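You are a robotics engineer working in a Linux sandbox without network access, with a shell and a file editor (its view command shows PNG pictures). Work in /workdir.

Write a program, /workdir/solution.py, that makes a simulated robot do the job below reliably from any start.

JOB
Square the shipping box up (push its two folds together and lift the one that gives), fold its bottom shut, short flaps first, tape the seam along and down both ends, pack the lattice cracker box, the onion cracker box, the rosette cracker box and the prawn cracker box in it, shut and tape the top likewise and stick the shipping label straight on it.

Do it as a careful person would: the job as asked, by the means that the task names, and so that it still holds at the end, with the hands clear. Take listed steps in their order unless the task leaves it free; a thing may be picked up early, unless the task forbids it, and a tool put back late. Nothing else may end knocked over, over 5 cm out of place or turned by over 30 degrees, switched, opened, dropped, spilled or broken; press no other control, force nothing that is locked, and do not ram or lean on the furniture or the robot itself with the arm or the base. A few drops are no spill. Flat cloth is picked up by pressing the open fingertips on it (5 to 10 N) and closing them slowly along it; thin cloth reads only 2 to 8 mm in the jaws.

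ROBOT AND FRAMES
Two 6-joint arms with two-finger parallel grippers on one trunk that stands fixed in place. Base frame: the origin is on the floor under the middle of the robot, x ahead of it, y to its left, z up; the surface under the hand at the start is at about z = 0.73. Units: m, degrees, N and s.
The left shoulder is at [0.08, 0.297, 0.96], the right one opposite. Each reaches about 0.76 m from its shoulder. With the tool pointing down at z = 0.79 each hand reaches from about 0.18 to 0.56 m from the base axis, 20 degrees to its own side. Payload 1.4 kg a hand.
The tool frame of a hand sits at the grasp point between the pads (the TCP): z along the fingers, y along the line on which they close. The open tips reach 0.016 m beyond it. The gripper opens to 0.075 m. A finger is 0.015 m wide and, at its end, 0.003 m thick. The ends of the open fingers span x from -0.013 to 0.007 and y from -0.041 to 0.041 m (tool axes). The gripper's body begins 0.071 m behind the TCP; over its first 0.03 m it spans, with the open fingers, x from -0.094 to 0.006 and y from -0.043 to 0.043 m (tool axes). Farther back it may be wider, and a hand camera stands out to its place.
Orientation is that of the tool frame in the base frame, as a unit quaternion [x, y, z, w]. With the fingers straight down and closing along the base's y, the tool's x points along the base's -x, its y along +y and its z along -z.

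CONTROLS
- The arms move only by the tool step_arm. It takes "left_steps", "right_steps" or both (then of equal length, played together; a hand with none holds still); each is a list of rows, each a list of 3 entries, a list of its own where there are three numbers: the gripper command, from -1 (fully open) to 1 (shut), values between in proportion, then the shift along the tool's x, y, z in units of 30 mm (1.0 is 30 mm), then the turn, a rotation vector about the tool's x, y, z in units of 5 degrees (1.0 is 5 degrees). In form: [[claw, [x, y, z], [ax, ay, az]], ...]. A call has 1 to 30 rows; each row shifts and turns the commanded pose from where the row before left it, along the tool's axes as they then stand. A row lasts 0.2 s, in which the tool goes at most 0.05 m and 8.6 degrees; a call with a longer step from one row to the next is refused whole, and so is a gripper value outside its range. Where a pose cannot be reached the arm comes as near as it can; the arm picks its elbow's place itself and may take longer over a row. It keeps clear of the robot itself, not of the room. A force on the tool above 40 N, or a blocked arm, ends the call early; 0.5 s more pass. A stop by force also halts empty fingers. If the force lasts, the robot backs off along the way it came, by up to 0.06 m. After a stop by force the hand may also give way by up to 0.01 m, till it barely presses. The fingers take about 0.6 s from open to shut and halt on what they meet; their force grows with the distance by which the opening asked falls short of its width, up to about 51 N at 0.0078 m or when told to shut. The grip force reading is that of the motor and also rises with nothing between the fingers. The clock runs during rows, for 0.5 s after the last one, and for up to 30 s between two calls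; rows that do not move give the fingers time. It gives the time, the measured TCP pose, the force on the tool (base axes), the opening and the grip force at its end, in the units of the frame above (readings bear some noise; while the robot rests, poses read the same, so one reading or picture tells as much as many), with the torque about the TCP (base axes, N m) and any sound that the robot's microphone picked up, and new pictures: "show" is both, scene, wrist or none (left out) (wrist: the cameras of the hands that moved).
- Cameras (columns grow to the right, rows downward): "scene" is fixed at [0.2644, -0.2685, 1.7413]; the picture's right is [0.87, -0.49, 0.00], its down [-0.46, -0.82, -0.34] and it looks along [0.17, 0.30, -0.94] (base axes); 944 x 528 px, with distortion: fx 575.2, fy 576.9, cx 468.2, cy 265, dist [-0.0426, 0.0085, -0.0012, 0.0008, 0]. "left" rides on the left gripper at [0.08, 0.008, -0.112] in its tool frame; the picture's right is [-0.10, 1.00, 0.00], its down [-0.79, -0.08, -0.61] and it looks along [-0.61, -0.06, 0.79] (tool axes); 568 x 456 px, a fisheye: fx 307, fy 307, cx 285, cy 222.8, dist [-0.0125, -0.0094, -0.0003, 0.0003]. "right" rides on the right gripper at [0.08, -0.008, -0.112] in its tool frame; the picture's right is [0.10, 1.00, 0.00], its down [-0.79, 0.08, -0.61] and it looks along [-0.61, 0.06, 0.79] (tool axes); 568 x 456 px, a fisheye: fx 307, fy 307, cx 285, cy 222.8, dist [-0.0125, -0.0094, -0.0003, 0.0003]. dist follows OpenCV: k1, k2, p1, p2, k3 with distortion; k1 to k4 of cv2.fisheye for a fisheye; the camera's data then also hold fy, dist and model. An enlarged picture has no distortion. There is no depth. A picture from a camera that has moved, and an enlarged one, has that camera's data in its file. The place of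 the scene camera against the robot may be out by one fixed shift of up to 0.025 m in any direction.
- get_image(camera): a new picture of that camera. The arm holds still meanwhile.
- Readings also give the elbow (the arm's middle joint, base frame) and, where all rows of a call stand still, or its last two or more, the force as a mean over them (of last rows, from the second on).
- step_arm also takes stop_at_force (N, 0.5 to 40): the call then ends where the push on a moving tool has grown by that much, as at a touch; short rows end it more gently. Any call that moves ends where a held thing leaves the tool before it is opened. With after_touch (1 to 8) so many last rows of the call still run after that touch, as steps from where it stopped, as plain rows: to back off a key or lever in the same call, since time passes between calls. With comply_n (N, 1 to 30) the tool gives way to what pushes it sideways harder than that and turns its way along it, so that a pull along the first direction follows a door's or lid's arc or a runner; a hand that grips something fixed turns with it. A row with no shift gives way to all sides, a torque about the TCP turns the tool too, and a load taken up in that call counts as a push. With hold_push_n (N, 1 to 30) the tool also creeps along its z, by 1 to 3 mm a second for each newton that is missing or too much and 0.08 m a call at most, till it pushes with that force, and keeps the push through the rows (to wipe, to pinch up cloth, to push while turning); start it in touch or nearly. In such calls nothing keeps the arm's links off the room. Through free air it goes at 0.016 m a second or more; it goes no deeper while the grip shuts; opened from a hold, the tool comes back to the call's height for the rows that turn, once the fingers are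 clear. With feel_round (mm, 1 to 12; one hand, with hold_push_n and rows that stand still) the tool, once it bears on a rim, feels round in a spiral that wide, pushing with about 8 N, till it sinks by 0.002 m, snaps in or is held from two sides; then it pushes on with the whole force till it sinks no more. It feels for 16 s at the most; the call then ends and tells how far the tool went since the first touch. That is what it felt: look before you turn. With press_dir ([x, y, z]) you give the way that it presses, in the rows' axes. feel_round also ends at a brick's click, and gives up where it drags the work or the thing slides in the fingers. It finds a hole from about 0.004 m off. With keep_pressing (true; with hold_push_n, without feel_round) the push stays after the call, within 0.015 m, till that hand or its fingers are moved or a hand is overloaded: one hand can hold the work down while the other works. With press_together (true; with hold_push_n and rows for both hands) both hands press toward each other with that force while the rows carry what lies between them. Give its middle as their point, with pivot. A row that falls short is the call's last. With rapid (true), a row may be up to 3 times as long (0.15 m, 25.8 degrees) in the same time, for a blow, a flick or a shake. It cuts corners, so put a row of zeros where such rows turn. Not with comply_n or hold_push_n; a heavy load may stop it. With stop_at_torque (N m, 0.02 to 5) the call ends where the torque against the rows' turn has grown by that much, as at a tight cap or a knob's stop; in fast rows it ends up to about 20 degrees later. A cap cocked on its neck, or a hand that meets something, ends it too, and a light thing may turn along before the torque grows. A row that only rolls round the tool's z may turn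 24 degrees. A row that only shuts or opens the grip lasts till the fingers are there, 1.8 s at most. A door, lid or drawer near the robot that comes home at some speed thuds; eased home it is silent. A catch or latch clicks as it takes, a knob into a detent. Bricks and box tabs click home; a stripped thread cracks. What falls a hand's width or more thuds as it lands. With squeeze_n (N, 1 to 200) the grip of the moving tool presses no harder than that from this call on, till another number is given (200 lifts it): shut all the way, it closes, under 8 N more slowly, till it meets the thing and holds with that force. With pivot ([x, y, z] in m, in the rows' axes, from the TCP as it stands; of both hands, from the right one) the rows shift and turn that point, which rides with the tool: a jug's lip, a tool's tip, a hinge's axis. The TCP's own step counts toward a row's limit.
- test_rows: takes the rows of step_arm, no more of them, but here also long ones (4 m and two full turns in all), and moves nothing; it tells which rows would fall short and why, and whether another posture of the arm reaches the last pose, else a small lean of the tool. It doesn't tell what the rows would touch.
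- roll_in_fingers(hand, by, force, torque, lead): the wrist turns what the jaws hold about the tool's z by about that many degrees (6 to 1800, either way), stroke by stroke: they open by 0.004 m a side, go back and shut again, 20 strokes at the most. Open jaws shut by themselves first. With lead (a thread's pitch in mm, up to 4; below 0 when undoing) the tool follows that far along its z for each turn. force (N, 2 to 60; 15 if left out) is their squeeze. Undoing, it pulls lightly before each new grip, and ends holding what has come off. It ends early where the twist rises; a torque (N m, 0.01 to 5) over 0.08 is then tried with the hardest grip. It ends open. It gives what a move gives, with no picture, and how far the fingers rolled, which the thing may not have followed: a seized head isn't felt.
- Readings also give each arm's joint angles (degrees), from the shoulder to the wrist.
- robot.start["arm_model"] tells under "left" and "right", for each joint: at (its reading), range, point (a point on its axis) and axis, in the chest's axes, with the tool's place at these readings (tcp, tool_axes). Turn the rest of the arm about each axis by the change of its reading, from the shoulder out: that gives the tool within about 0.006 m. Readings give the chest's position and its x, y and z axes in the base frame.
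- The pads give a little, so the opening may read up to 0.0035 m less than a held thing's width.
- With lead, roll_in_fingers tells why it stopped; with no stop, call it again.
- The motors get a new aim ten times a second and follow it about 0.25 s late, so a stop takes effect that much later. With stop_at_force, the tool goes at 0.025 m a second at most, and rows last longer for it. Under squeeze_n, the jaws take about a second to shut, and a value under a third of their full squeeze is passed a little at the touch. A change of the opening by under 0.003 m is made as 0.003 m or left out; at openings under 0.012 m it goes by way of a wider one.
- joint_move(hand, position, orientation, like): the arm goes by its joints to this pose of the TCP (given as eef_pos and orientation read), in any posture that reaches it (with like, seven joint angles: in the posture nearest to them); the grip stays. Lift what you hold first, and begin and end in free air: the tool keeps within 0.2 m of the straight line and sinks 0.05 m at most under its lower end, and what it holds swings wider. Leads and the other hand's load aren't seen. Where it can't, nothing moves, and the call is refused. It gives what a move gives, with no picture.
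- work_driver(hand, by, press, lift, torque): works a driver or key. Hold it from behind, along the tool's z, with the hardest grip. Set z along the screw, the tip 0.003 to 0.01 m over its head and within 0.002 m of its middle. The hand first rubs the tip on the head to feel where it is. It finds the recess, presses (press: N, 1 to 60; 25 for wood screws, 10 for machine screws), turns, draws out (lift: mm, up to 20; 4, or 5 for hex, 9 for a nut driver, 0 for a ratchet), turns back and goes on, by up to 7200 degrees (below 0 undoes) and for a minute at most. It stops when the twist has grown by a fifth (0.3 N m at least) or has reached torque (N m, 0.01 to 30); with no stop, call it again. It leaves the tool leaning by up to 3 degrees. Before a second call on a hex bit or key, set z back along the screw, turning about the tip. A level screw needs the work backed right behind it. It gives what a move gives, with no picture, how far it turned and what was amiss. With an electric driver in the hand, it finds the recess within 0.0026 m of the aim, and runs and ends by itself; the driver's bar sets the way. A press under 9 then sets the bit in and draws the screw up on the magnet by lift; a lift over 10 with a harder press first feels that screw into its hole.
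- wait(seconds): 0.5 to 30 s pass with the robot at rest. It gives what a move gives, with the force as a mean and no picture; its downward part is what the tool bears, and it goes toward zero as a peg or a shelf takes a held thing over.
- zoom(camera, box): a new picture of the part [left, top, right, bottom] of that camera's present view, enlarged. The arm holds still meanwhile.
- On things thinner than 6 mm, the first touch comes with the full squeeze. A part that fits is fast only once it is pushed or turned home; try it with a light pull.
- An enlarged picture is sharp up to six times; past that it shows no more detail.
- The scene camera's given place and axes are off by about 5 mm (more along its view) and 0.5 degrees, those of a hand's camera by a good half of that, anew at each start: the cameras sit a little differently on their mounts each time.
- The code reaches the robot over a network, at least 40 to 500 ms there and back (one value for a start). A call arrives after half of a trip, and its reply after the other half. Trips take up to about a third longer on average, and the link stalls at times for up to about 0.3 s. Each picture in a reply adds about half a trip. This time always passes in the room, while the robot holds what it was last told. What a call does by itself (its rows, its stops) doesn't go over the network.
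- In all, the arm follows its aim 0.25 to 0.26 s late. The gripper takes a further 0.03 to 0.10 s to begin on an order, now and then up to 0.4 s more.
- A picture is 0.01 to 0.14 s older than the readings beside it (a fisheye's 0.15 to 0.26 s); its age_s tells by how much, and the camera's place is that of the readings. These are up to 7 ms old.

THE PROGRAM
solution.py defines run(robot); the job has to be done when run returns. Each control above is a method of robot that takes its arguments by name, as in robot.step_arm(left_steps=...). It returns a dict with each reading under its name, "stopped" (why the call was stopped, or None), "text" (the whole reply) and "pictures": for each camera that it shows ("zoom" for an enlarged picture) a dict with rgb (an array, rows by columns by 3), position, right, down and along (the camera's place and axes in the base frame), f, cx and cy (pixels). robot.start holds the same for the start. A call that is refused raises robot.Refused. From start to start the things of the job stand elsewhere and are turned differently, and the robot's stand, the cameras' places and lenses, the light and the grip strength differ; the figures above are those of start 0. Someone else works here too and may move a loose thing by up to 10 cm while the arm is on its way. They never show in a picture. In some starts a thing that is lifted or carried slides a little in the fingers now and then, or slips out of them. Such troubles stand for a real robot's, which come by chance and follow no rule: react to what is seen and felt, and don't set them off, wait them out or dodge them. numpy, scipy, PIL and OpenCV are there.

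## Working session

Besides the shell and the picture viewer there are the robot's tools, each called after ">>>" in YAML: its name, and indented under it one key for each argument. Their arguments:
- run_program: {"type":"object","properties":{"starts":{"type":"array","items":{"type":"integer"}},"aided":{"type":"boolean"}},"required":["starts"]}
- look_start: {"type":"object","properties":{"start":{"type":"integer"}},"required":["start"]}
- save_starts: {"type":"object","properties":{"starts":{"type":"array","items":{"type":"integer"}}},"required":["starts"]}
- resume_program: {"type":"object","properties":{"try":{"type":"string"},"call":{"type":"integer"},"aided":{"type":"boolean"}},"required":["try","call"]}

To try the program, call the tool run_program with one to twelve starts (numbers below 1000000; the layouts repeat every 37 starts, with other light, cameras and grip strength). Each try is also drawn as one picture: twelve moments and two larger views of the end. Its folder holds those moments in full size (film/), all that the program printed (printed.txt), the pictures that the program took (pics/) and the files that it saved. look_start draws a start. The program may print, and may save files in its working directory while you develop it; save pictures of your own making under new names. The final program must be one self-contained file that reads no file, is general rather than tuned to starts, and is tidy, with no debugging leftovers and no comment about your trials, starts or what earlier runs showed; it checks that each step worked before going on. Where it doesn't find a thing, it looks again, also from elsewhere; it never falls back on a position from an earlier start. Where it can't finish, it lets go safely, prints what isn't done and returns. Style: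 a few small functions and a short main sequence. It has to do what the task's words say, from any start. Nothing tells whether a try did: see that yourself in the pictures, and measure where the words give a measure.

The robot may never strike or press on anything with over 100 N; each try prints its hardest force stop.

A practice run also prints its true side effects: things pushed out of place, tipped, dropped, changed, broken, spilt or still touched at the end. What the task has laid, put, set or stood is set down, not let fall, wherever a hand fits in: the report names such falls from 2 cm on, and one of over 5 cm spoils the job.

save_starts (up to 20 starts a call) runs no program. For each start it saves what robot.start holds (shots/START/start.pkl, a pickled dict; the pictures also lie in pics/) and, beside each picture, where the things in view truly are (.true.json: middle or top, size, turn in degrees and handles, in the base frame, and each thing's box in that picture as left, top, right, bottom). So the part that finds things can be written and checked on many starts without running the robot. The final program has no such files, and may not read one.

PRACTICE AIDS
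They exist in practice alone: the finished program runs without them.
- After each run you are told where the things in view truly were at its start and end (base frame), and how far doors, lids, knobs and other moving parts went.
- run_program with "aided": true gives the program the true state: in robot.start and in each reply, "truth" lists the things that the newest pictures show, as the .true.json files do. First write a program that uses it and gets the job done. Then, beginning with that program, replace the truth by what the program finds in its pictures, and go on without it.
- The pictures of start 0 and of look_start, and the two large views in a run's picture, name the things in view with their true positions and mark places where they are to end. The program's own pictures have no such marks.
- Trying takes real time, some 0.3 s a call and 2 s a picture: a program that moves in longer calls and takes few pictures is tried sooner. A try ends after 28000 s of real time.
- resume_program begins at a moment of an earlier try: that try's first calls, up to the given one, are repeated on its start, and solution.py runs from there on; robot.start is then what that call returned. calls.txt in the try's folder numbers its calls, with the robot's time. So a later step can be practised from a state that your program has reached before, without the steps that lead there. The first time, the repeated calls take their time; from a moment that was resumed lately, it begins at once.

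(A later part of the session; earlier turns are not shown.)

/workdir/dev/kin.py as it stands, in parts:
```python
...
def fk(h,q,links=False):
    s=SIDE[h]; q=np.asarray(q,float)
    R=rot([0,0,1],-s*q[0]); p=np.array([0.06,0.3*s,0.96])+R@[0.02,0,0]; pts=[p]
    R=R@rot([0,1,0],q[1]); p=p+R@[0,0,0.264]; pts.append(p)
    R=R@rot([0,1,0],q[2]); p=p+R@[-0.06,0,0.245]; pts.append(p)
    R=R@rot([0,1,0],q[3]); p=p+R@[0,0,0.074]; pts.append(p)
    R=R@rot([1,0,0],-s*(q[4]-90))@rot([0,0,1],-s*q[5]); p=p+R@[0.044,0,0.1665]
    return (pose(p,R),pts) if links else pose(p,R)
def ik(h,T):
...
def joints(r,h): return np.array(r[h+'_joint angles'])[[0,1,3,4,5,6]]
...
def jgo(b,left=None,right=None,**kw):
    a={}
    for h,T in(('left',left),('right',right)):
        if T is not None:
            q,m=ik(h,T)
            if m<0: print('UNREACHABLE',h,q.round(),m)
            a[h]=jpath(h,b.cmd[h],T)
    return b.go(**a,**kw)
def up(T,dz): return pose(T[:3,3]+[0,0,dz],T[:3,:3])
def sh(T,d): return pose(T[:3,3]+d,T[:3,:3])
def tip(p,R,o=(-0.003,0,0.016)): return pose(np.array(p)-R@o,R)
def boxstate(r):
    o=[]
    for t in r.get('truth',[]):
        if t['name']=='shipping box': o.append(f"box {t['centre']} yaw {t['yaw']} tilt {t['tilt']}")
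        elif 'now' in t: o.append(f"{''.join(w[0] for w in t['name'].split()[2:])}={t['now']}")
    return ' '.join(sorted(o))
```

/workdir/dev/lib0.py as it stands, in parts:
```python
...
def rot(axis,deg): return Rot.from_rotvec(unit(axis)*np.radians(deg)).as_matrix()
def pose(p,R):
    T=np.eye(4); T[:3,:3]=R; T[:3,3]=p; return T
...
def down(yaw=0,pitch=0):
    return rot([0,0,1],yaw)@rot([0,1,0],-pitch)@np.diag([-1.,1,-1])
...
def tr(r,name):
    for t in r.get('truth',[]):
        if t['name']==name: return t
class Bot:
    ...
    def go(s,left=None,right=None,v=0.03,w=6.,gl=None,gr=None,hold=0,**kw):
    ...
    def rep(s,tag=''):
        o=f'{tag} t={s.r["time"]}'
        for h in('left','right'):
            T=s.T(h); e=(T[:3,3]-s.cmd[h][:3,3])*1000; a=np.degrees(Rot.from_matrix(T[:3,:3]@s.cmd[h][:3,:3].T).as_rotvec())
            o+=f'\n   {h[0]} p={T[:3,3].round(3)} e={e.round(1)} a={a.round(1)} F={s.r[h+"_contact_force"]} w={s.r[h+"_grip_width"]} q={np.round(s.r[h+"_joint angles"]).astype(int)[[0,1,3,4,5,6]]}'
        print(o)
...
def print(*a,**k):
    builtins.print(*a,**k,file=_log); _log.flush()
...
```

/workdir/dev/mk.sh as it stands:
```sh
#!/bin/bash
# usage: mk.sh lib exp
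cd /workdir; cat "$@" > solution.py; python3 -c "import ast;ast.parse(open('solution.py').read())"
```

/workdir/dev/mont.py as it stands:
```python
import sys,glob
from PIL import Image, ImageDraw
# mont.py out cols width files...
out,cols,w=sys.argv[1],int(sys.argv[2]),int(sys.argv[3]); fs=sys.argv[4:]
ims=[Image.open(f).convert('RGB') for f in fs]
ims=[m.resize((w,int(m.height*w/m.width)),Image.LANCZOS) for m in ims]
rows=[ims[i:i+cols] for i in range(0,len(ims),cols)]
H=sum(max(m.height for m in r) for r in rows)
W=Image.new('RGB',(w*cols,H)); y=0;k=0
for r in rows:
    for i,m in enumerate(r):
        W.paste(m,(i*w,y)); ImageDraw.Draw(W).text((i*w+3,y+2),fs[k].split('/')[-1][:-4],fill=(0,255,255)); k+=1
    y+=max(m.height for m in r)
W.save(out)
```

View /workdir/pics/a.png

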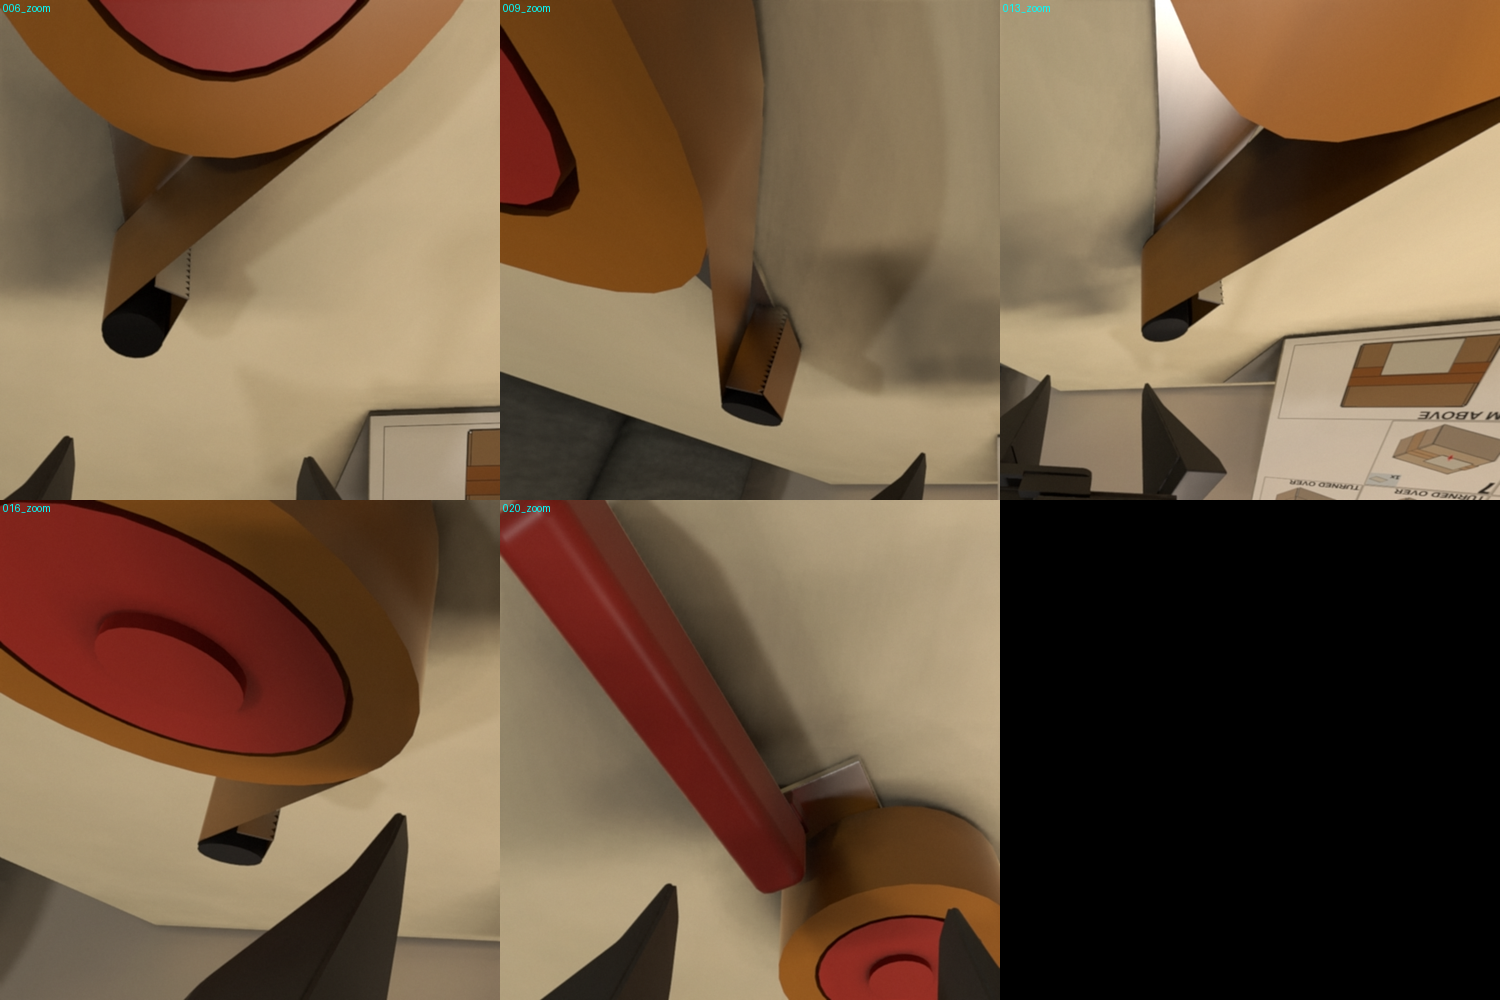

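View /workdir/pics/b.png

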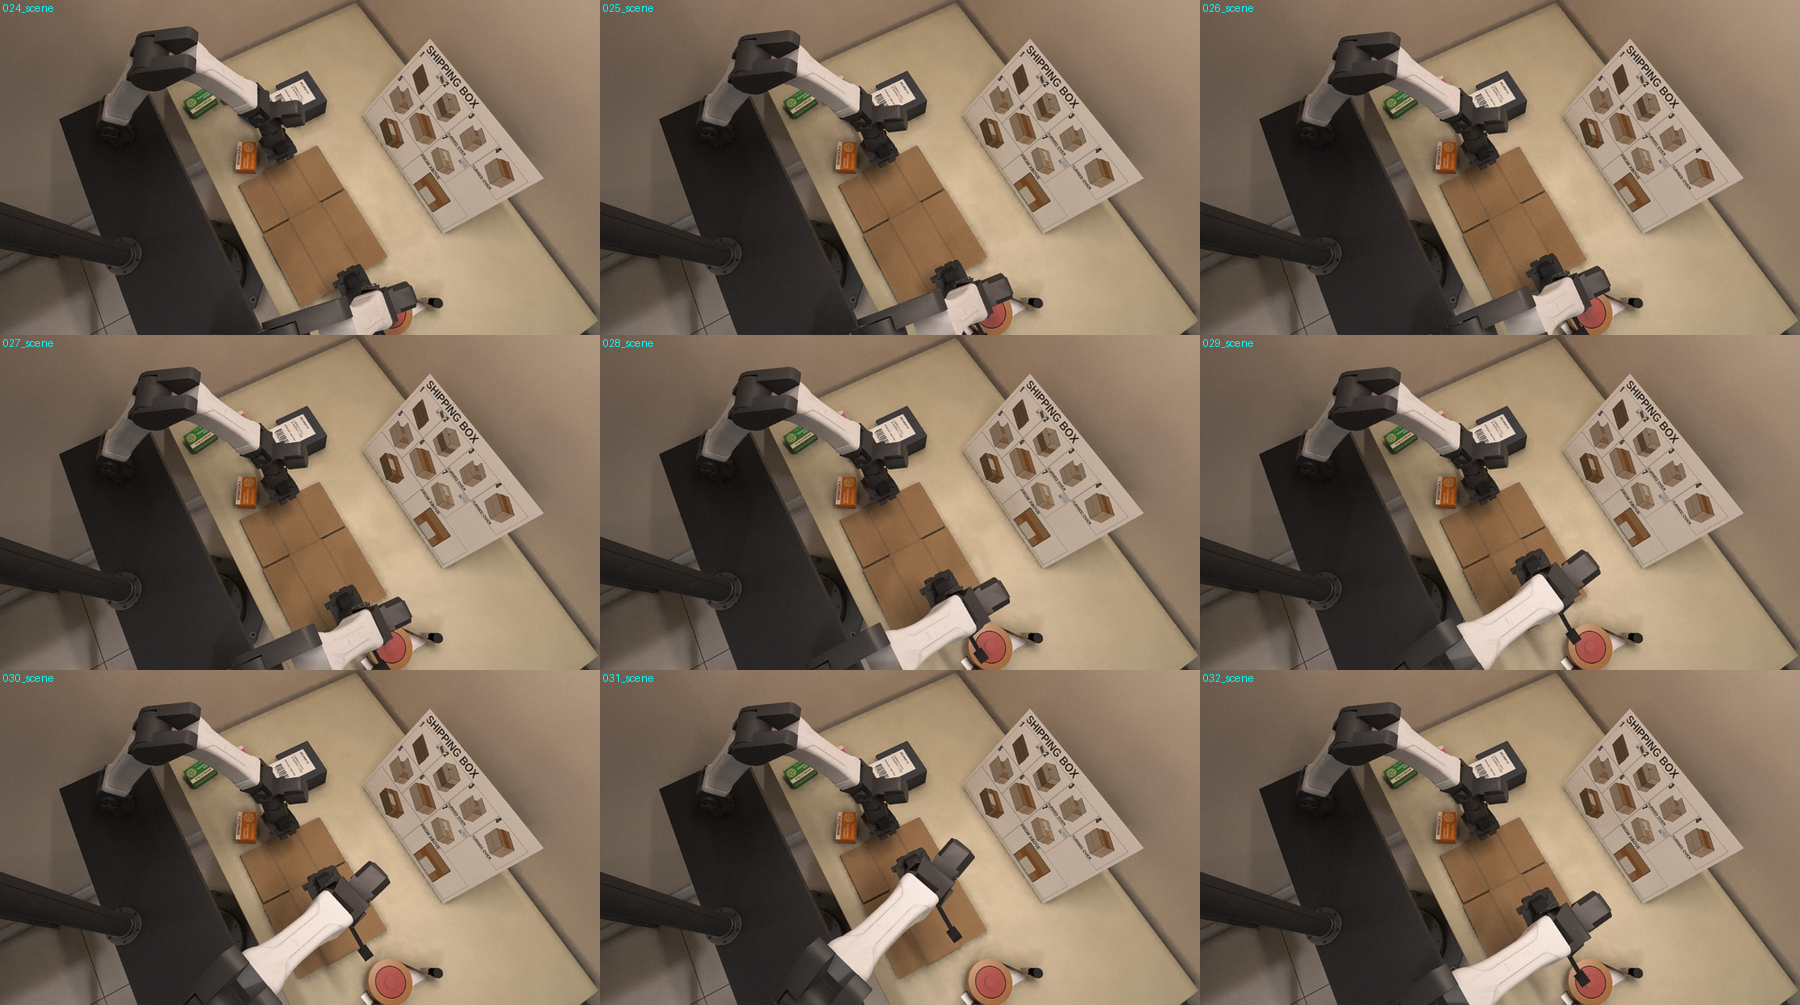

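```bash
cd /workdir
cat >> dev/kin.py <<'EOF'
KP=np.array([80,80,80,10,10,10.])
def jac(h,q):
    T=fk(h,q); J=np.zeros((6,6))
    for i in range(6):
        d=np.zeros(6); d[i]=0.01; U=fk(h,q+d)
        J[:3,i]=(U[:3,3]-T[:3,3])/np.radians(0.01); J[3:,i]=Rot.from_matrix(U[:3,:3]@T[:3,:3].T).as_rotvec()/np.radians(0.01)
    return J
def push(h,T,F,at=None):
    q=ik(h,T)[0]; F=np.array(F,float); M=np.zeros(3) if at is None else np.cross(np.array(at)-T[:3,3],F)
    return fk(h,q+np.degrees(jac(h,q).T@np.r_[F,M]/KP))
def dq(b,h):
    q=joints(b.r,h); d=ik(h,b.cmd[h])[0]-q
    tau=jac(h,q).T@np.r_[b.r[h+'_contact_force'],b.r[h+'_ft_torque']]
    print('   dq',h,d.round(1),'tau',tau.round(2),'kp',(-tau/np.radians(d)).round(0))
EOF
cat > dev/e4.py <<'EOF'
def run(robot):
    b=Bot(robot)
    RL=rot([1,0,0],-30)@down(0,0); RR=rot([1,0,0],35)@down(0,0)
    L=tip([0.41,0.085,0.728],RL); R=tip([0.40,-0.322,0.726],RR)
    jgo(b,left=up(L,0.08),right=up(R,0.08),gl=1,gr=1); b.rep('above')
    b.go(left=L,right=R,v=0.015); b.rep('down'); print(boxstate(b.r))
    L=tip([0.41,0.076,0.730],RL); R=tip([0.40,-0.312,0.730],RR)
    for f in(5,10):
        b.go(left=push('left',L,[0,-f,-2]),right=push('right',R,[0,f,-1]),v=0.005,show='scene',hold=2); b.rep('push'); print(boxstate(b.r)); dq(b,'left'); dq(b,'right')
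    for a,f in[(5,10),(10,10),(20,8),(40,5),(60,4),(75,4),(90,4)]:
        t=np.radians(a)
        b.go(left=push('left',L,[0,-f,-2]),right=push('right',tip([0.40,-0.15-0.162*np.cos(t),0.730+0.16*np.sin(t)],RR),[0,f,1]),v=0.01,show='scene'); b.rep(a); print(boxstate(b.r))
    b.go(right=sh(b.cmd['right'],[0,-0.1,0.0]),v=0.01,show='scene'); b.rep('rel'); print(boxstate(b.r))
    robot.wait(seconds=5); print(boxstate(robot.get_image(camera='scene')))
EOF
dev/mk.sh dev/lib0.py dev/kin.py dev/e4.py
```

```text
(no output)
```

>>> run_program:
  starts: [0]
  aided: true

```text
start 0: the program ran to its end; ended at 30 s after 15 calls; force stops 0; side effects: order carton left is still touched; picture: runs/007_start0/film.png
truly, at the start (base frame, m): shipping box middle [0.4, -0.038, 0.732], turned -90.0 degrees; lattice cracker box middle [0.329, 0.128, 0.749], turned 60.0 degrees; shipping box inside top [0.355, -0.038, 0.813], turned -90.0 degrees; onion cracker box middle [0.285, 0.36, 0.749], turned -170.0 degrees; rosette cracker box middle [0.394, 0.35, 0.749], turned -1.0 degrees; prawn cracker box middle [0.42, 0.261, 0.749], turned 22.0 degrees; shipping label middle [0.525, 0.212, 0.805], turned -90.0 degrees; shipping box left bottom flap middle [0.313, -0.008, 0.738], turned to 0.0 degrees (shut 90.0, open 0.0); shipping box front bottom flap middle [0.309, -0.038, 0.732], turned to 0.0 degrees (shut 90.0, open 0.0); shipping box left wall middle [0.4, -0.008, 0.738], turned to 2.0 degrees (shut 90.0, open 0.0); shipping box back bottom flap middle [0.309, -0.198, 0.741], turned to 0.0 degrees (shut 90.0, open 0.0); shipping box left top flap middle [0.487, -0.008, 0.738], turned to 0.0 degrees (shut 90.0, open 0.0); shipping box back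 wall middle [0.4, -0.198, 0.741], turned to 178.0 degrees (shut 90.0, open 0.0); shipping box front top flap middle [0.491, -0.038, 0.732], turned to 0.0 degrees (shut 90.0, open 0.0); shipping box back top flap middle [0.491, -0.198, 0.741], turned to 0.0 degrees (shut 90.0, open 0.0); label feeder middle [0.551, 0.212, 0.767], turned -90.0 degrees
truly, at the end (base frame, m): shipping box middle [0.402, -0.029, 0.732], turned -91.0 degrees; lattice cracker box middle [0.329, 0.129, 0.749], turned 60.0 degrees; shipping box inside top [0.357, -0.029, 0.813], turned -91.0 degrees; onion cracker box middle [0.285, 0.36, 0.749], turned -170.0 degrees; rosette cracker box middle [0.394, 0.35, 0.749], turned -1.0 degrees; prawn cracker box middle [0.42, 0.261, 0.749], turned 22.0 degrees; shipping label middle [0.525, 0.212, 0.805], turned -90.0 degrees; shipping box left wall middle [0.402, 0.001, 0.738], turned to 2.0 degrees (shut 90.0, open 0.0); shipping box left top flap middle [0.489, 0.0, 0.738], turned to 0.0 degrees (shut 90.0, open 0.0); shipping box left bottom flap middle [0.314, 0.002, 0.738], turned to 0.0 degrees (shut 90.0, open 0.0); shipping box front top flap middle [0.493, -0.03, 0.732], turned to 0.0 degrees (shut 90.0, open 0.0); shipping box front bottom flap middle [0.31, -0.028, 0.732], turned to 0.0 degrees (shut 90.0, open 0.0); shipping box back wall middle [0.4, -0.189, 0.741], turned to 178.0 degrees (shut 90.0, open 0.0); shipping box right wall middle [0.399, -0.22, 0.735], turned to 2.0 degrees (shut 90.0, open 0.0); shipping box right bottom flap middle [0.312, -0.218, 0.735], turned to -0.0 degrees (shut 90.0, open 0.0); shipping box back bottom flap middle [0.308, -0.188, 0.741], turned to 0.0 degrees (shut 90.0, open 0.0)
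truly, parts that move: shipping box left bottom flap turns from 90 (shut) to 0 (open) degrees: 0 at the start, 0 to 0 on the way, 0 at the end; shipping box front bottom flap turns from 90 (shut) to 0 (open) degrees: 0 at the start, 0 to 0 on the way, 0 at the end; shipping box left wall turns from 90 (shut) to 0 (open) degrees: 2 at the start, 2 to 2 on the way, 2 at the end; shipping box back bottom flap turns from 90 (shut) to 0 (open) degrees: 0 at the start, 0 to 0 on the way, 0 at the end; shipping box left top flap turns from 90 (shut) to 0 (open) degrees: 0 at the start, 0 to 0 on the way, 0 at the end; shipping box back wall turns from 90 (shut) to 0 (open) degrees: 178 at the start, 178 to 178 on the way, 178 at the end; shipping box front top flap turns from 90 (shut) to 0 (open) degrees: 0 at the start, 0 to 0 on the way, 0 at the end; shipping box back top flap turns from 90 (shut) to 0 (open) degrees: 0 at the start, 0 to 0 on the way, 0 at the end
```

```bash
cd /workdir; d=$(ls -d runs/* | tail -1); echo $d; cat $d/log.txt;  python3 dev/mont.py pics/b.png 3 500 $(ls $d/pics/*scene.png | tail -10 | sed -n '1p;3p;5p;6p;8p;10p')
```

```text
runs/007_start0
above t=4.1
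   l p=[0.412 0.096 0.828] e=[5.3 2.7 5.7] a=[ 0.3 -1.   0.3] F=[0.2, 0.1, 1.0] w=0.0 q=[17 37 96 36 62 20]
   r p=[ 0.397 -0.331  0.824] e=[0.  0.1 5.4] a=[-0.6  0.2  0.1] F=[-1.5, 0.0, 0.0] w=0.0 q=[-18  42  91  60  58 -22]
down t=6.0
   l p=[0.413 0.094 0.762] e=[ 5.8  0.9 20.6] a=[ 0.3 -1.   0.4] F=[-5.0, 1.0, 9.4] w=0.0 q=[17 46 99 25 62 20]
   r p=[ 0.399 -0.327  0.758] e=[ 2.3  3.8 19. ] a=[ 1.6 -0.3 -0.3] F=[-3.2, 1.0, 6.6] w=0.0 q=[-18  51  93  49  55 -22]
bbf=0.0 box [0.4, -0.038, 0.732] yaw -90.0 tilt 0 btf=0.0 bw=178.0 fbf=0.0 ftf=0.0 lbf=0.0 ltf=0.0 lw=2.0
push t=8.3
   l p=[0.414 0.088 0.764] e=[ 7.9 20.2 16.9] a=[2.8 0.4 3.4] F=[-8.1, 8.6, 13.7] w=0.0 q=[18 46 99 24 62 23]
   r p=[ 0.397 -0.309  0.753] e=[ 4.7 -6.   6. ] a=[-0.7 -1.3 -0.2] F=[-0.2, -0.7, 3.8] w=0.0 q=[-16  51  95  47  54 -20]
bbf=0.0 box [0.401, -0.034, 0.733] yaw -91.0 tilt 1 btf=0.0 bw=178.0 fbf=0.0 ftf=0.0 lbf=0.0 ltf=0.0 lw=2.0
   dq left [ 2.1  3.2 -0.  -4.2 -2.8 -0.8] tau [-2.37 -4.29  0.21  1.12  0.42  0.2 ] kp [  65.   78. 1004.   15.    9.   16.]
   dq right [ 0.6  1.1  0.3 -0.2 -0.3  0.3] tau [-0.24 -1.37 -0.59  0.12 -0.08 -0.02] kp [ 23.  74. 128.  48. -14.   4.]
push t=10.5
   l p=[0.407 0.051 0.759] e=[-0.2  2.2  1.4] a=[0.3 0.2 0.2] F=[-0.1, -0.3, 0.6] w=0.0 q=[21 48 99 18 56 23]
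   r p=[ 0.394 -0.29   0.758] e=[ 7.1 -6.   2.8] a=[-1.1 -1.9 -0.3] F=[0.1, -1.3, 2.1] w=0.0 q=[-15  52  95  47  50 -19]
bbf=0.0 box [0.402, -0.029, 0.732] yaw -91.0 tilt 0 btf=0.0 bw=178.0 fbf=-0.0 ftf=-0.0 lbf=0.0 ltf=0.0 lw=2.0
   dq left [ 0.1  0.3 -0.1 -0.6 -0.2 -0.1] tau [ 0.14 -0.18 -0.07  0.04 -0.07  0.04] kp [-58.  33. -63.   4. -17.  40.]
   dq right [ 0.4  0.9  0.4  0.8 -0.6  0. ] tau [-0.41 -0.81 -0.44  0.02  0.04 -0.05] kp [ 60.  52.  71.  -1.   3. 125.]
5 t=11.7
   l p=[0.407 0.051 0.759] e=[-0.2  2.2  1.4] a=[0.3 0.2 0.2] F=[-0.3, 0.4, -0.2] w=0.0 q=[21 48 99 18 56 23]
   r p=[ 0.386 -0.285  0.767] e=[-1.8 -3.2 -7.5] a=[-0.3  0.5 -0. ] F=[-0.3, 0.9, -0.3] w=0.0 q=[-15  51  95  51  49 -19]
bbf=0.0 box [0.402, -0.029, 0.732] yaw -91.0 tilt 0 btf=0.0 bw=178.0 fbf=-0.0 ftf=-0.0 lbf=0.0 ltf=0.0 lw=2.0
10 t=12.8
   l p=[0.407 0.051 0.759] e=[-0.2  2.1  1.4] a=[0.3 0.2 0.2] F=[0.2, 0.3, 0.4] w=0.0 q=[21 48 99 18 56 23]
   r p=[ 0.387 -0.283  0.781] e=[-0.8 -3.7 -7.5] a=[-0.4  0.2  0.3] F=[0.6, -0.9, -1.9] w=0.0 q=[-15  49  95  52  49 -19]
bbf=0.0 box [0.402, -0.029, 0.732] yaw -91.0 tilt 0 btf=0.0 bw=178.0 fbf=-0.0 ftf=-0.0 lbf=0.0 ltf=0.0 lw=2.0
20 t=14.2
   l p=[0.408 0.054 0.758] e=[ 1.2 -2.   4.4] a=[-0.7 -0.2 -0.1] F=[-0.2, 0.1, 0.0] w=0.0 q=[21 48 99 19 56 23]
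   r p=[ 0.391 -0.281  0.807] e=[ 1.1 -0.6 -5.9] a=[ 0.6 -0.2 -0.2] F=[2.3, -1.9, -1.9] w=0.0 q=[-14  45  95  54  49 -17]
bbf=0.0 box [0.402, -0.029, 0.732] yaw -91.0 tilt 0 btf=0.0 bw=178.0 fbf=-0.0 ftf=-0.0 lbf=0.0 ltf=0.0 lw=2.0
40 t=16.0
   l p=[0.408 0.064 0.752] e=[ 1.6 -3.4  4.8] a=[-0.7 -0.5 -0.2] F=[0.6, 0.1, 0.4] w=0.0 q=[20 48 99 20 59 22]
   r p=[ 0.392 -0.264  0.852] e=[-1.6 -0.1 -3.7] a=[ 0.5  0.7 -0.2] F=[-0.8, 0.1, -0.8] w=0.0 q=[-11  37  96  58  51 -13]
bbf=0.0 box [0.402, -0.029, 0.732] yaw -91.0 tilt 0 btf=0.0 bw=178.0 fbf=-0.0 ftf=-0.0 lbf=0.0 ltf=0.0 lw=2.0
60 t=18.0
   l p=[0.41  0.068 0.751] e=[ 3.3 -4.3  5.9] a=[-1.2 -0.8 -0.1] F=[0.3, -0.9, 2.1] w=0.0 q=[20 48 99 20 59 22]
   r p=[ 0.394 -0.225  0.884] e=[-1.1 -0.4 -6.1] a=[0.4 0.9 0. ] F=[-1.4, 0.0, -0.6] w=0.0 q=[-5 32 96 58 51 -6]
bbf=0.0 box [0.402, -0.029, 0.732] yaw -91.0 tilt 0 btf=0.0 bw=178.0 fbf=0.0 ftf=0.0 lbf=0.0 ltf=0.0 lw=2.0
75 t=19.8
   l p=[0.41  0.068 0.751] e=[ 3.2 -4.3  5.9] a=[-1.2 -0.8 -0.1] F=[0.7, -0.5, 0.9] w=0.0 q=[20 48 99 20 59 22]
   r p=[ 0.393 -0.188  0.901] e=[-2.4 -1.8 -5.2] a=[ 0.2  1.5 -0.3] F=[2.2, -1.3, -1.6] w=0.0 q=[ 1 29 96 57 51  1]
bbf=0.0 box [0.402, -0.029, 0.732] yaw -91.0 tilt 0 btf=0.0 bw=178.0 fbf=0.0 ftf=0.0 lbf=0.0 ltf=0.0 lw=2.0
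90 t=21.6
   l p=[0.41  0.068 0.751] e=[ 3.2 -4.2  5.8] a=[-1.2 -0.8 -0.1] F=[1.3, -1.6, 1.0] w=0.0 q=[20 48 99 20 59 22]
   r p=[ 0.394 -0.146  0.908] e=[-1.5 -1.8 -4.2] a=[0.5 1.3 0.1] F=[1.2, -0.8, 0.0] w=0.0 q=[ 7 28 96 53 51  9]
bbf=0.0 box [0.402, -0.029, 0.732] yaw -91.0 tilt 0 btf=0.0 bw=178.0 fbf=0.0 ftf=0.0 lbf=0.0 ltf=0.0 lw=2.0
rel t=24.4
   l p=[0.41  0.068 0.751] e=[ 3.2 -4.2  5.8] a=[-1.2 -0.8 -0.1] F=[0.8, -0.3, 1.0] w=0.0 q=[20 48 99 20 59 22]
   r p=[ 0.394 -0.241  0.914] e=[-1.8  3.6  1.8] a=[ 0.4 -0.1 -0. ] F=[-3.1, 0.8, -1.1] w=0.0 q=[-7 29 92 65 51 -9]
bbf=0.0 box [0.402, -0.029, 0.732] yaw -91.0 tilt 0 btf=0.0 bw=178.0 fbf=0.0 ftf=0.0 lbf=0.0 ltf=0.0 lw=2.0
bbf=0.0 box [0.402, -0.029, 0.732] yaw -91.0 tilt 0 btf=0.0 bw=178.0 fbf=0.0 ftf=0.0 lbf=0.0 ltf=0.0 lw=2.0
```

View /workdir/pics/b.png

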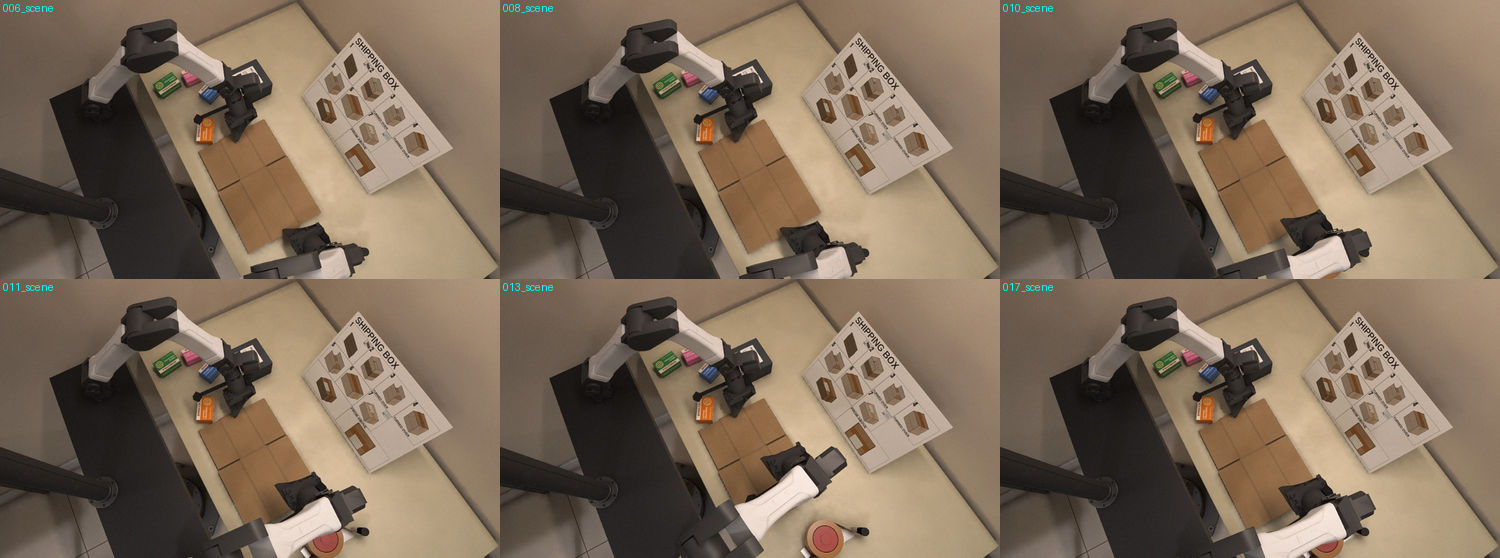

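```bash
cd /workdir; cat >> dev/kin.py <<'EOF'
def flatframe(r):
    i=tr(r,'shipping box inside'); R=rot([0,0,1],i['yaw'])
    return pose(np.r_[i['top'][:2],0.73]+R@[0.08,0.045,0],R)
def lean(toward,tilt,roll):
    """fingers down, leaning so the tips point toward the heading (deg) by tilt; roll = heading of tool -x"""
    return rot([np.sin(np.radians(toward)),-np.cos(np.radians(toward)),0],tilt)@down(roll)
EOF
cat > dev/e5.py <<'EOF'
def run(robot):
    b=Bot(robot); F=flatframe(robot.start); yaw=tr(robot.start,'shipping box inside')['yaw']
    P=lambda *p: F[:3,:3]@p+F[:3,3]; V=lambda *p: F[:3,:3]@p
    RL=lean(yaw,30,yaw+90); RR=lean(yaw+180,15,yaw)
    o=(0.006,0,0.016)
    L=tip(P(-0.21,0,-0.003),RL); R=tip(P(0.21,0,-0.003),RR,o)
    print(ik('left',L),ik('right',R))
    jgo(b,left=up(L,0.08),right=up(R,0.08),gl=1,gr=-1); b.rep('above')
    b.go(left=L,right=R,v=0.015); b.rep('down'); print(boxstate(b.r))
    L=tip(P(-0.194,0,0),RL); R=tip(P(0.192,0,0),RR,o)
    for f in(4,8):
        b.go(left=push('left',L,V(f,0,-2)),right=push('right',R,V(-f,0,-1)),v=0.005,show='both',hold=2); b.rep('push'); print(boxstate(b.r)); dq(b,'left'); dq(b,'right')
    for a,f in[(6,8),(12,8),(20,6),(40,4),(60,3),(75,3),(90,3)]:
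        t=np.radians(a)
        b.go(left=push('left',L,V(f,0,-2)),right=push('right',tip(P(0.03+0.162*np.cos(t),0,0.16*np.sin(t)-0.01),RR,o),V(-f,0,1)),v=0.01,show='scene'); b.rep(a); print(boxstate(b.r))
    b.go(right=sh(b.cmd['right'],V(0.1,0,0)),v=0.01,show='scene'); b.rep('rel'); print(boxstate(b.r))
    robot.wait(seconds=5); print(boxstate(robot.get_image(camera='scene')))
EOF
dev/mk.sh dev/lib0.py dev/kin.py dev/e5.py
```

```text
(no output)
```

>>> run_program:
  starts: [25]
  aided: true

```text
start 25: the program ran to its end; ended at 37 s after 15 calls; force stops 0; side effects: order carton is still touched; picture: runs/008_start25/film.png
truly, at the start (base frame, m): shipping box middle [0.487, -0.078, 0.732], turned -96.0 degrees; lattice cracker box middle [0.438, 0.198, 0.749], turned -59.0 degrees; shipping box inside top [0.443, -0.074, 0.813], turned -96.0 degrees; onion cracker box middle [0.428, 0.38, 0.749], turned -116.0 degrees; rosette cracker box middle [0.608, 0.143, 0.749], turned 148.0 degrees; prawn cracker box middle [0.547, 0.274, 0.749], turned -74.0 degrees; shipping label middle [0.665, 0.283, 0.805], turned -54.0 degrees; shipping box left bottom flap middle [0.403, -0.04, 0.738], turned to 0.0 degrees (shut 90.0, open 0.0); shipping box front bottom flap middle [0.396, -0.069, 0.732], turned to 0.0 degrees (shut 90.0, open 0.0); shipping box back bottom flap middle [0.381, -0.229, 0.741], turned to 0.0 degrees (shut 90.0, open 0.0); shipping box left wall middle [0.49, -0.048, 0.738], turned to 2.0 degrees (shut 90.0, open 0.0); shipping box back wall middle [0.472, -0.238, 0.741], turned to 178.0 degrees (shut 90.0, open 0.0); label feeder middle [0.686, 0.298, 0.767], turned -54.0 degrees; shipping box left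 top flap middle [0.577, -0.057, 0.738], turned to 0.0 degrees (shut 90.0, open 0.0); shipping box front top flap middle [0.578, -0.087, 0.732], turned to 0.0 degrees (shut 90.0, open 0.0); shipping box back top flap middle [0.562, -0.247, 0.741], turned to 0.0 degrees (shut 90.0, open 0.0)
truly, at the end (base frame, m): shipping box middle [0.52, -0.08, 0.734], turned -92.0 degrees; lattice cracker box middle [0.438, 0.198, 0.749], turned -59.0 degrees; shipping box inside top [0.475, -0.081, 0.816], turned -92.0 degrees; onion cracker box middle [0.428, 0.38, 0.749], turned -116.0 degrees; rosette cracker box middle [0.608, 0.143, 0.749], turned 148.0 degrees; prawn cracker box middle [0.547, 0.274, 0.749], turned -74.0 degrees; shipping label middle [0.665, 0.283, 0.805], turned -54.0 degrees; shipping box left wall middle [0.521, -0.051, 0.741], turned to 2.0 degrees (shut 90.0, open 0.0); shipping box left bottom flap middle [0.434, -0.048, 0.741], turned to 0.1 degrees (shut 90.0, open 0.0); shipping box front bottom flap middle [0.429, -0.077, 0.734], turned to 0.2 degrees (shut 90.0, open 0.0); shipping box left top flap middle [0.608, -0.053, 0.741], turned to 0.3 degrees (shut 90.0, open 0.0); shipping box front top flap middle [0.611, -0.084, 0.734], turned to -0.0 degrees (shut 90.0, open 0.0); shipping box back bottom flap middle [0.423, -0.237, 0.74], turned to 0.4 degrees (shut 90.0, open 0.0); shipping box back wall middle [0.515, -0.24, 0.74], turned to 178.0 degrees (shut 90.0, open 0.0); shipping box back top flap middle [0.606, -0.243, 0.74], turned to 0.4 degrees (shut 90.0, open 0.0); red tape gun middle [0.679, -0.447, 0.759], turned 6.0 degrees
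truly, parts that move: shipping box left bottom flap turns from 90 (shut) to 0 (open) degrees: 0 at the start, 0 to 0.1 on the way, 0.1 at the end; shipping box front bottom flap turns from 90 (shut) to 0 (open) degrees: 0 at the start, 0 to 0.3 on the way, 0.2 at the end; shipping box back bottom flap turns from 90 (shut) to 0 (open) degrees: 0 at the start, 0 to 0.5 on the way, 0.4 at the end; shipping box left wall turns from 90 (shut) to 0 (open) degrees: 2 at the start, 2 to 2.1 on the way, 2 at the end; shipping box back wall turns from 90 (shut) to 0 (open) degrees: 178 at the start, 177.9 to 178 on the way, 178 at the end; shipping box left top flap turns from 90 (shut) to 0 (open) degrees: 0 at the start, 0 to 0.3 on the way, 0.3 at the end; shipping box front top flap turns from 90 (shut) to 0 (open) degrees: 0 at the start, 0 to 0 on the way, -0 at the end; shipping box back top flap turns from 90 (shut) to 0 (open) degrees: 0 at the start, 0 to 0.4 on the way, 0.4 at the end
```

```bash
cd /workdir; d=$(ls -d runs/* | tail -1); echo $d; cut -c1-130 $d/log.txt;  python3 dev/mont.py pics/b.png 3 500 $(ls $d/pics/*scene.png | tail -10 | sed -n '1p;3p;5p;6p;8p;10p')
```

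```text
runs/008_start25
(array([18.337 , 71.8835, 51.2325, 49.8518, 60.761 , 14.1734]), np.float64(22.471677223222457)) (array([-22.7059,  52.2368,  90.17
above t=6.2
   l p=[0.497 0.062 0.824] e=[-1.9  3.4  2.7] a=[ 0.6 -0.3  0. ] F=[-2.8, 0.5, 0.3] w=0.0 q=[18 64 48 61 61 14]
   r p=[ 0.453 -0.375  0.823] e=[-3.3  1.8  1.8] a=[-0.4  0.1  0.6] F=[-1.1, 0.3, 1.6] w=0.075 q=[-22  42  88  54  76  72]
down t=8.2
   l p=[0.503 0.061 0.75 ] e=[3.4 1.8 8.9] a=[ 0.2 -1.1  0.1] F=[-1.1, 0.1, 0.3] w=0.0 q=[18 70 52 50 61 14]
   r p=[ 0.457 -0.377  0.747] e=[ 0.2 -0.4  6. ] a=[-0.5 -0.3  0.5] F=[-0.7, 0.0, 2.9] w=0.075 q=[-23  51  90  42  76  72]
bbf=0.0 box [0.487, -0.078, 0.732] yaw -96.0 tilt 0 btf=0.0 bw=178.0 fbf=0.0 ftf=0.0 lbf=0.0 ltf=0.0 lw=2.0
push t=11.1
   l p=[0.496 0.034 0.749] e=[4.9 7.2 7.2] a=[ 0.6 -0.9  0.5] F=[-3.3, 3.3, 1.2] w=0.0 q=[21 72 50 49 60 16]
   r p=[ 0.458 -0.355  0.747] e=[  4.3 -13.5   2.5] a=[-1.7 -1.2 -0.5] F=[2.0, -4.2, 1.4] w=0.075 q=[-20  51  92  41  74  75]
bbf=0.0 box [0.487, -0.078, 0.732] yaw -96.0 tilt 0 btf=0.0 bw=178.0 fbf=0.0 ftf=0.0 lbf=0.0 ltf=0.0 lw=2.0
   dq left [ 0.7  1.3 -0.7 -0.2 -0.8  0.4] tau [-0.58  0.35  1.    0.95  0.13 -0.06] kp [ 49. -15.  85. 236.  10.   7.]
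   dq right [ 1.1  0.5  0.5  0.5 -1.3  0.6] tau [-1.5  -1.14 -1.41 -0.6   0.41  0.08] kp [ 76. 141. 148.  67.  19.  -8.]
push t=13.8
   l p=[0.496 0.033 0.75 ] e=[ 9.  24.5  0.1] a=[ 3.8 -1.   1.5] F=[0.9, 5.6, 1.7] w=0.0 q=[21 72 50 49 60 16]
   r p=[ 0.458 -0.353  0.747] e=[  6.7 -29.5  -2.1] a=[-5.1 -1.4 -1.7] F=[-1.5, -6.8, 2.5] w=0.075 q=[-20  51  92  42  74  75]
bbf=0.0 box [0.488, -0.078, 0.732] yaw -96.0 tilt 0 btf=0.0 bw=178.0 fbf=0.0 ftf=0.0 lbf=0.0 ltf=0.0 lw=2.0
   dq left [ 1.9  1.  -0.5 -1.6 -3.7  1.2] tau [-2.67 -0.54 -0.02  0.3   0.65 -0.17] kp [81. 32. -3. 10. 10.  8.]
   dq right [ 2.1  0.5  0.8  1.7 -4.4  0.1] tau [-2.8  -1.14 -0.79 -0.15  0.9  -0.02] kp [ 77. 127.  55.   5.  12.  15.]
6 t=15.5
   l p=[0.496 0.033 0.75 ] e=[ 9.  24.5  0.1] a=[ 3.8 -1.   1.5] F=[1.1, 5.9, 3.0] w=0.0 q=[21 72 50 49 60 16]
   r p=[ 0.458 -0.353  0.748] e=[  3.8 -31.3 -14.1] a=[-5.8 -0.8 -1.5] F=[0.0, -7.1, -2.1] w=0.075 q=[-20  51  92  42  74  75]
bbf=0.0 box [0.488, -0.078, 0.732] yaw -96.0 tilt 0 btf=0.0 bw=178.0 fbf=0.0 ftf=0.0 lbf=0.0 ltf=0.0 lw=2.0
12 t=17.1
   l p=[0.496 0.033 0.75 ] e=[ 9.  24.5  0.1] a=[ 3.8 -1.   1.5] F=[0.6, 5.8, 2.7] w=0.0 q=[21 72 50 49 60 16]
   r p=[ 0.459 -0.352  0.765] e=[  3.8 -32.8 -13.7] a=[-5.9 -0.8 -1.5] F=[0.5, -6.8, -1.4] w=0.075 q=[-20  48  92  44  74  75]
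bbf=0.0 box [0.488, -0.078, 0.737] yaw -95.0 tilt 3 btf=0.0 bw=178.0 fbf=0.0 ftf=0.0 lbf=0.0 ltf=0.0 lw=2.0
20 t=18.7
   l p=[0.496 0.034 0.75 ] e=[ 6.8 16.3  3.7] a=[ 2.3 -0.8  1. ] F=[-2.9, 5.0, 1.2] w=0.0 q=[21 72 50 49 60 16]
   r p=[ 0.46  -0.35   0.786] e=[  2. -28. -12.] a=[-4.9 -0.7 -1. ] F=[-1.8, -5.9, -0.9] w=0.075 q=[-19  45  92  46  74  76]
bbf=0.0 box [0.488, -0.078, 0.743] yaw -95.0 tilt 6 btf=0.0 bw=178.0 fbf=0.0 ftf=0.0 lbf=0.0 ltf=0.0 lw=2.0
40 t=20.9
   l p=[0.497 0.036 0.749] e=[5.5 9.1 7.1] a=[ 0.8 -0.7  0.6] F=[-0.3, 3.9, 3.7] w=0.0 q=[20 72 50 50 60 16]
   r p=[ 0.461 -0.339  0.832] e=[ -1.3 -35.9 -12.1] a=[-5.8 -0.3 -0.7] F=[-1.3, -8.9, 0.2] w=0.075 q=[-17  38  91  52  77  78]
bbf=0.0 box [0.49, -0.074, 0.756] yaw -96.0 tilt 13 btf=0.0 bw=178.0 fbf=0.0 ftf=0.0 lbf=0.0 ltf=0.0 lw=2.0
60 t=23.2
   l p=[0.499 0.042 0.749] e=[6.2 9.6 8.6] a=[ 0.4 -0.8  0.4] F=[6.0, 3.2, 4.0] w=0.0 q=[20 72 50 50 60 16]
   r p=[ 0.469 -0.322  0.867] e=[  1.  -57.1 -12.4] a=[-10.3  -0.8  -1.8] F=[-1.8, -10.1, 2.3] w=0.075 q=[-12  33  90  56  82  84]
bbf=0.0 box [0.504, -0.067, 0.766] yaw -97.0 tilt 18 btf=0.0 bw=178.0 fbf=0.0 ftf=0.0 lbf=0.0 ltf=0.0 lw=2.0
75 t=25.3
   l p=[0.5   0.048 0.749] e=[ 7.3 15.5  8.6] a=[ 1.4 -0.9  0.7] F=[-0.1, 5.8, 5.3] w=0.0 q=[20 72 50 50 61 15]
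   r p=[ 0.474 -0.307  0.888] e=[  1.3 -81.1  -8.4] a=[-14.7  -0.9  -2.6] F=[-2.1, -18.5, 6.0] w=0.075 q=[-8 31 88 59 86 89]
bbf=0.0 box [0.512, -0.06, 0.772] yaw -98.0 tilt 21 btf=0.0 bw=177.9 fbf=0.0 ftf=0.0 lbf=0.0 ltf=0.0 lw=2.1
90 t=27.3
   l p=[0.502 0.056 0.749] e=[ 9.6 23.4  8.4] a=[ 2.6 -1.2  0.9] F=[0.4, 8.5, 5.4] w=0.0 q=[19 71 50 51 62 15]
   r p=[ 0.476 -0.294  0.891] e=[  -1.6 -109.9  -11.5] a=[-21.1  -0.5  -3. ] F=[-3.7, -23.6, 8.1] w=0.075 q=[-4 30 87 60 93 93]
bbf=0.0 box [0.514, -0.052, 0.772] yaw -99.0 tilt 22 btf=0.0 bw=177.9 fbf=0.3 ftf=0.0 lbf=0.0 ltf=0.0 lw=2.1
rel t=30.3
   l p=[0.498 0.039 0.75 ] e=[ 6.   7.2 10.2] a=[ 1.2 -1.5 -0.2] F=[-0.9, 0.8, 0.3] w=0.0 q=[20 71 50 50 61 16]
   r p=[ 0.467 -0.29   0.902] e=[ 0.3 -6.6 -0.1] a=[-1.6 -0.6 -0.8] F=[-1.5, 0.1, -0.9] w=0.075 q=[-11  31  87  62  73  84]
bbf=0.5 box [0.521, -0.074, 0.736] yaw -93.0 tilt 2 btf=0.4 bw=178.0 fbf=0.2 ftf=-0.0 lbf=0.1 ltf=0.3 lw=2.0
bbf=0.4 box [0.52, -0.08, 0.734] yaw -92.0 tilt 1 btf=0.4 bw=178.0 fbf=0.2 ftf=-0.0 lbf=0.1 ltf=0.3 lw=2.0
```

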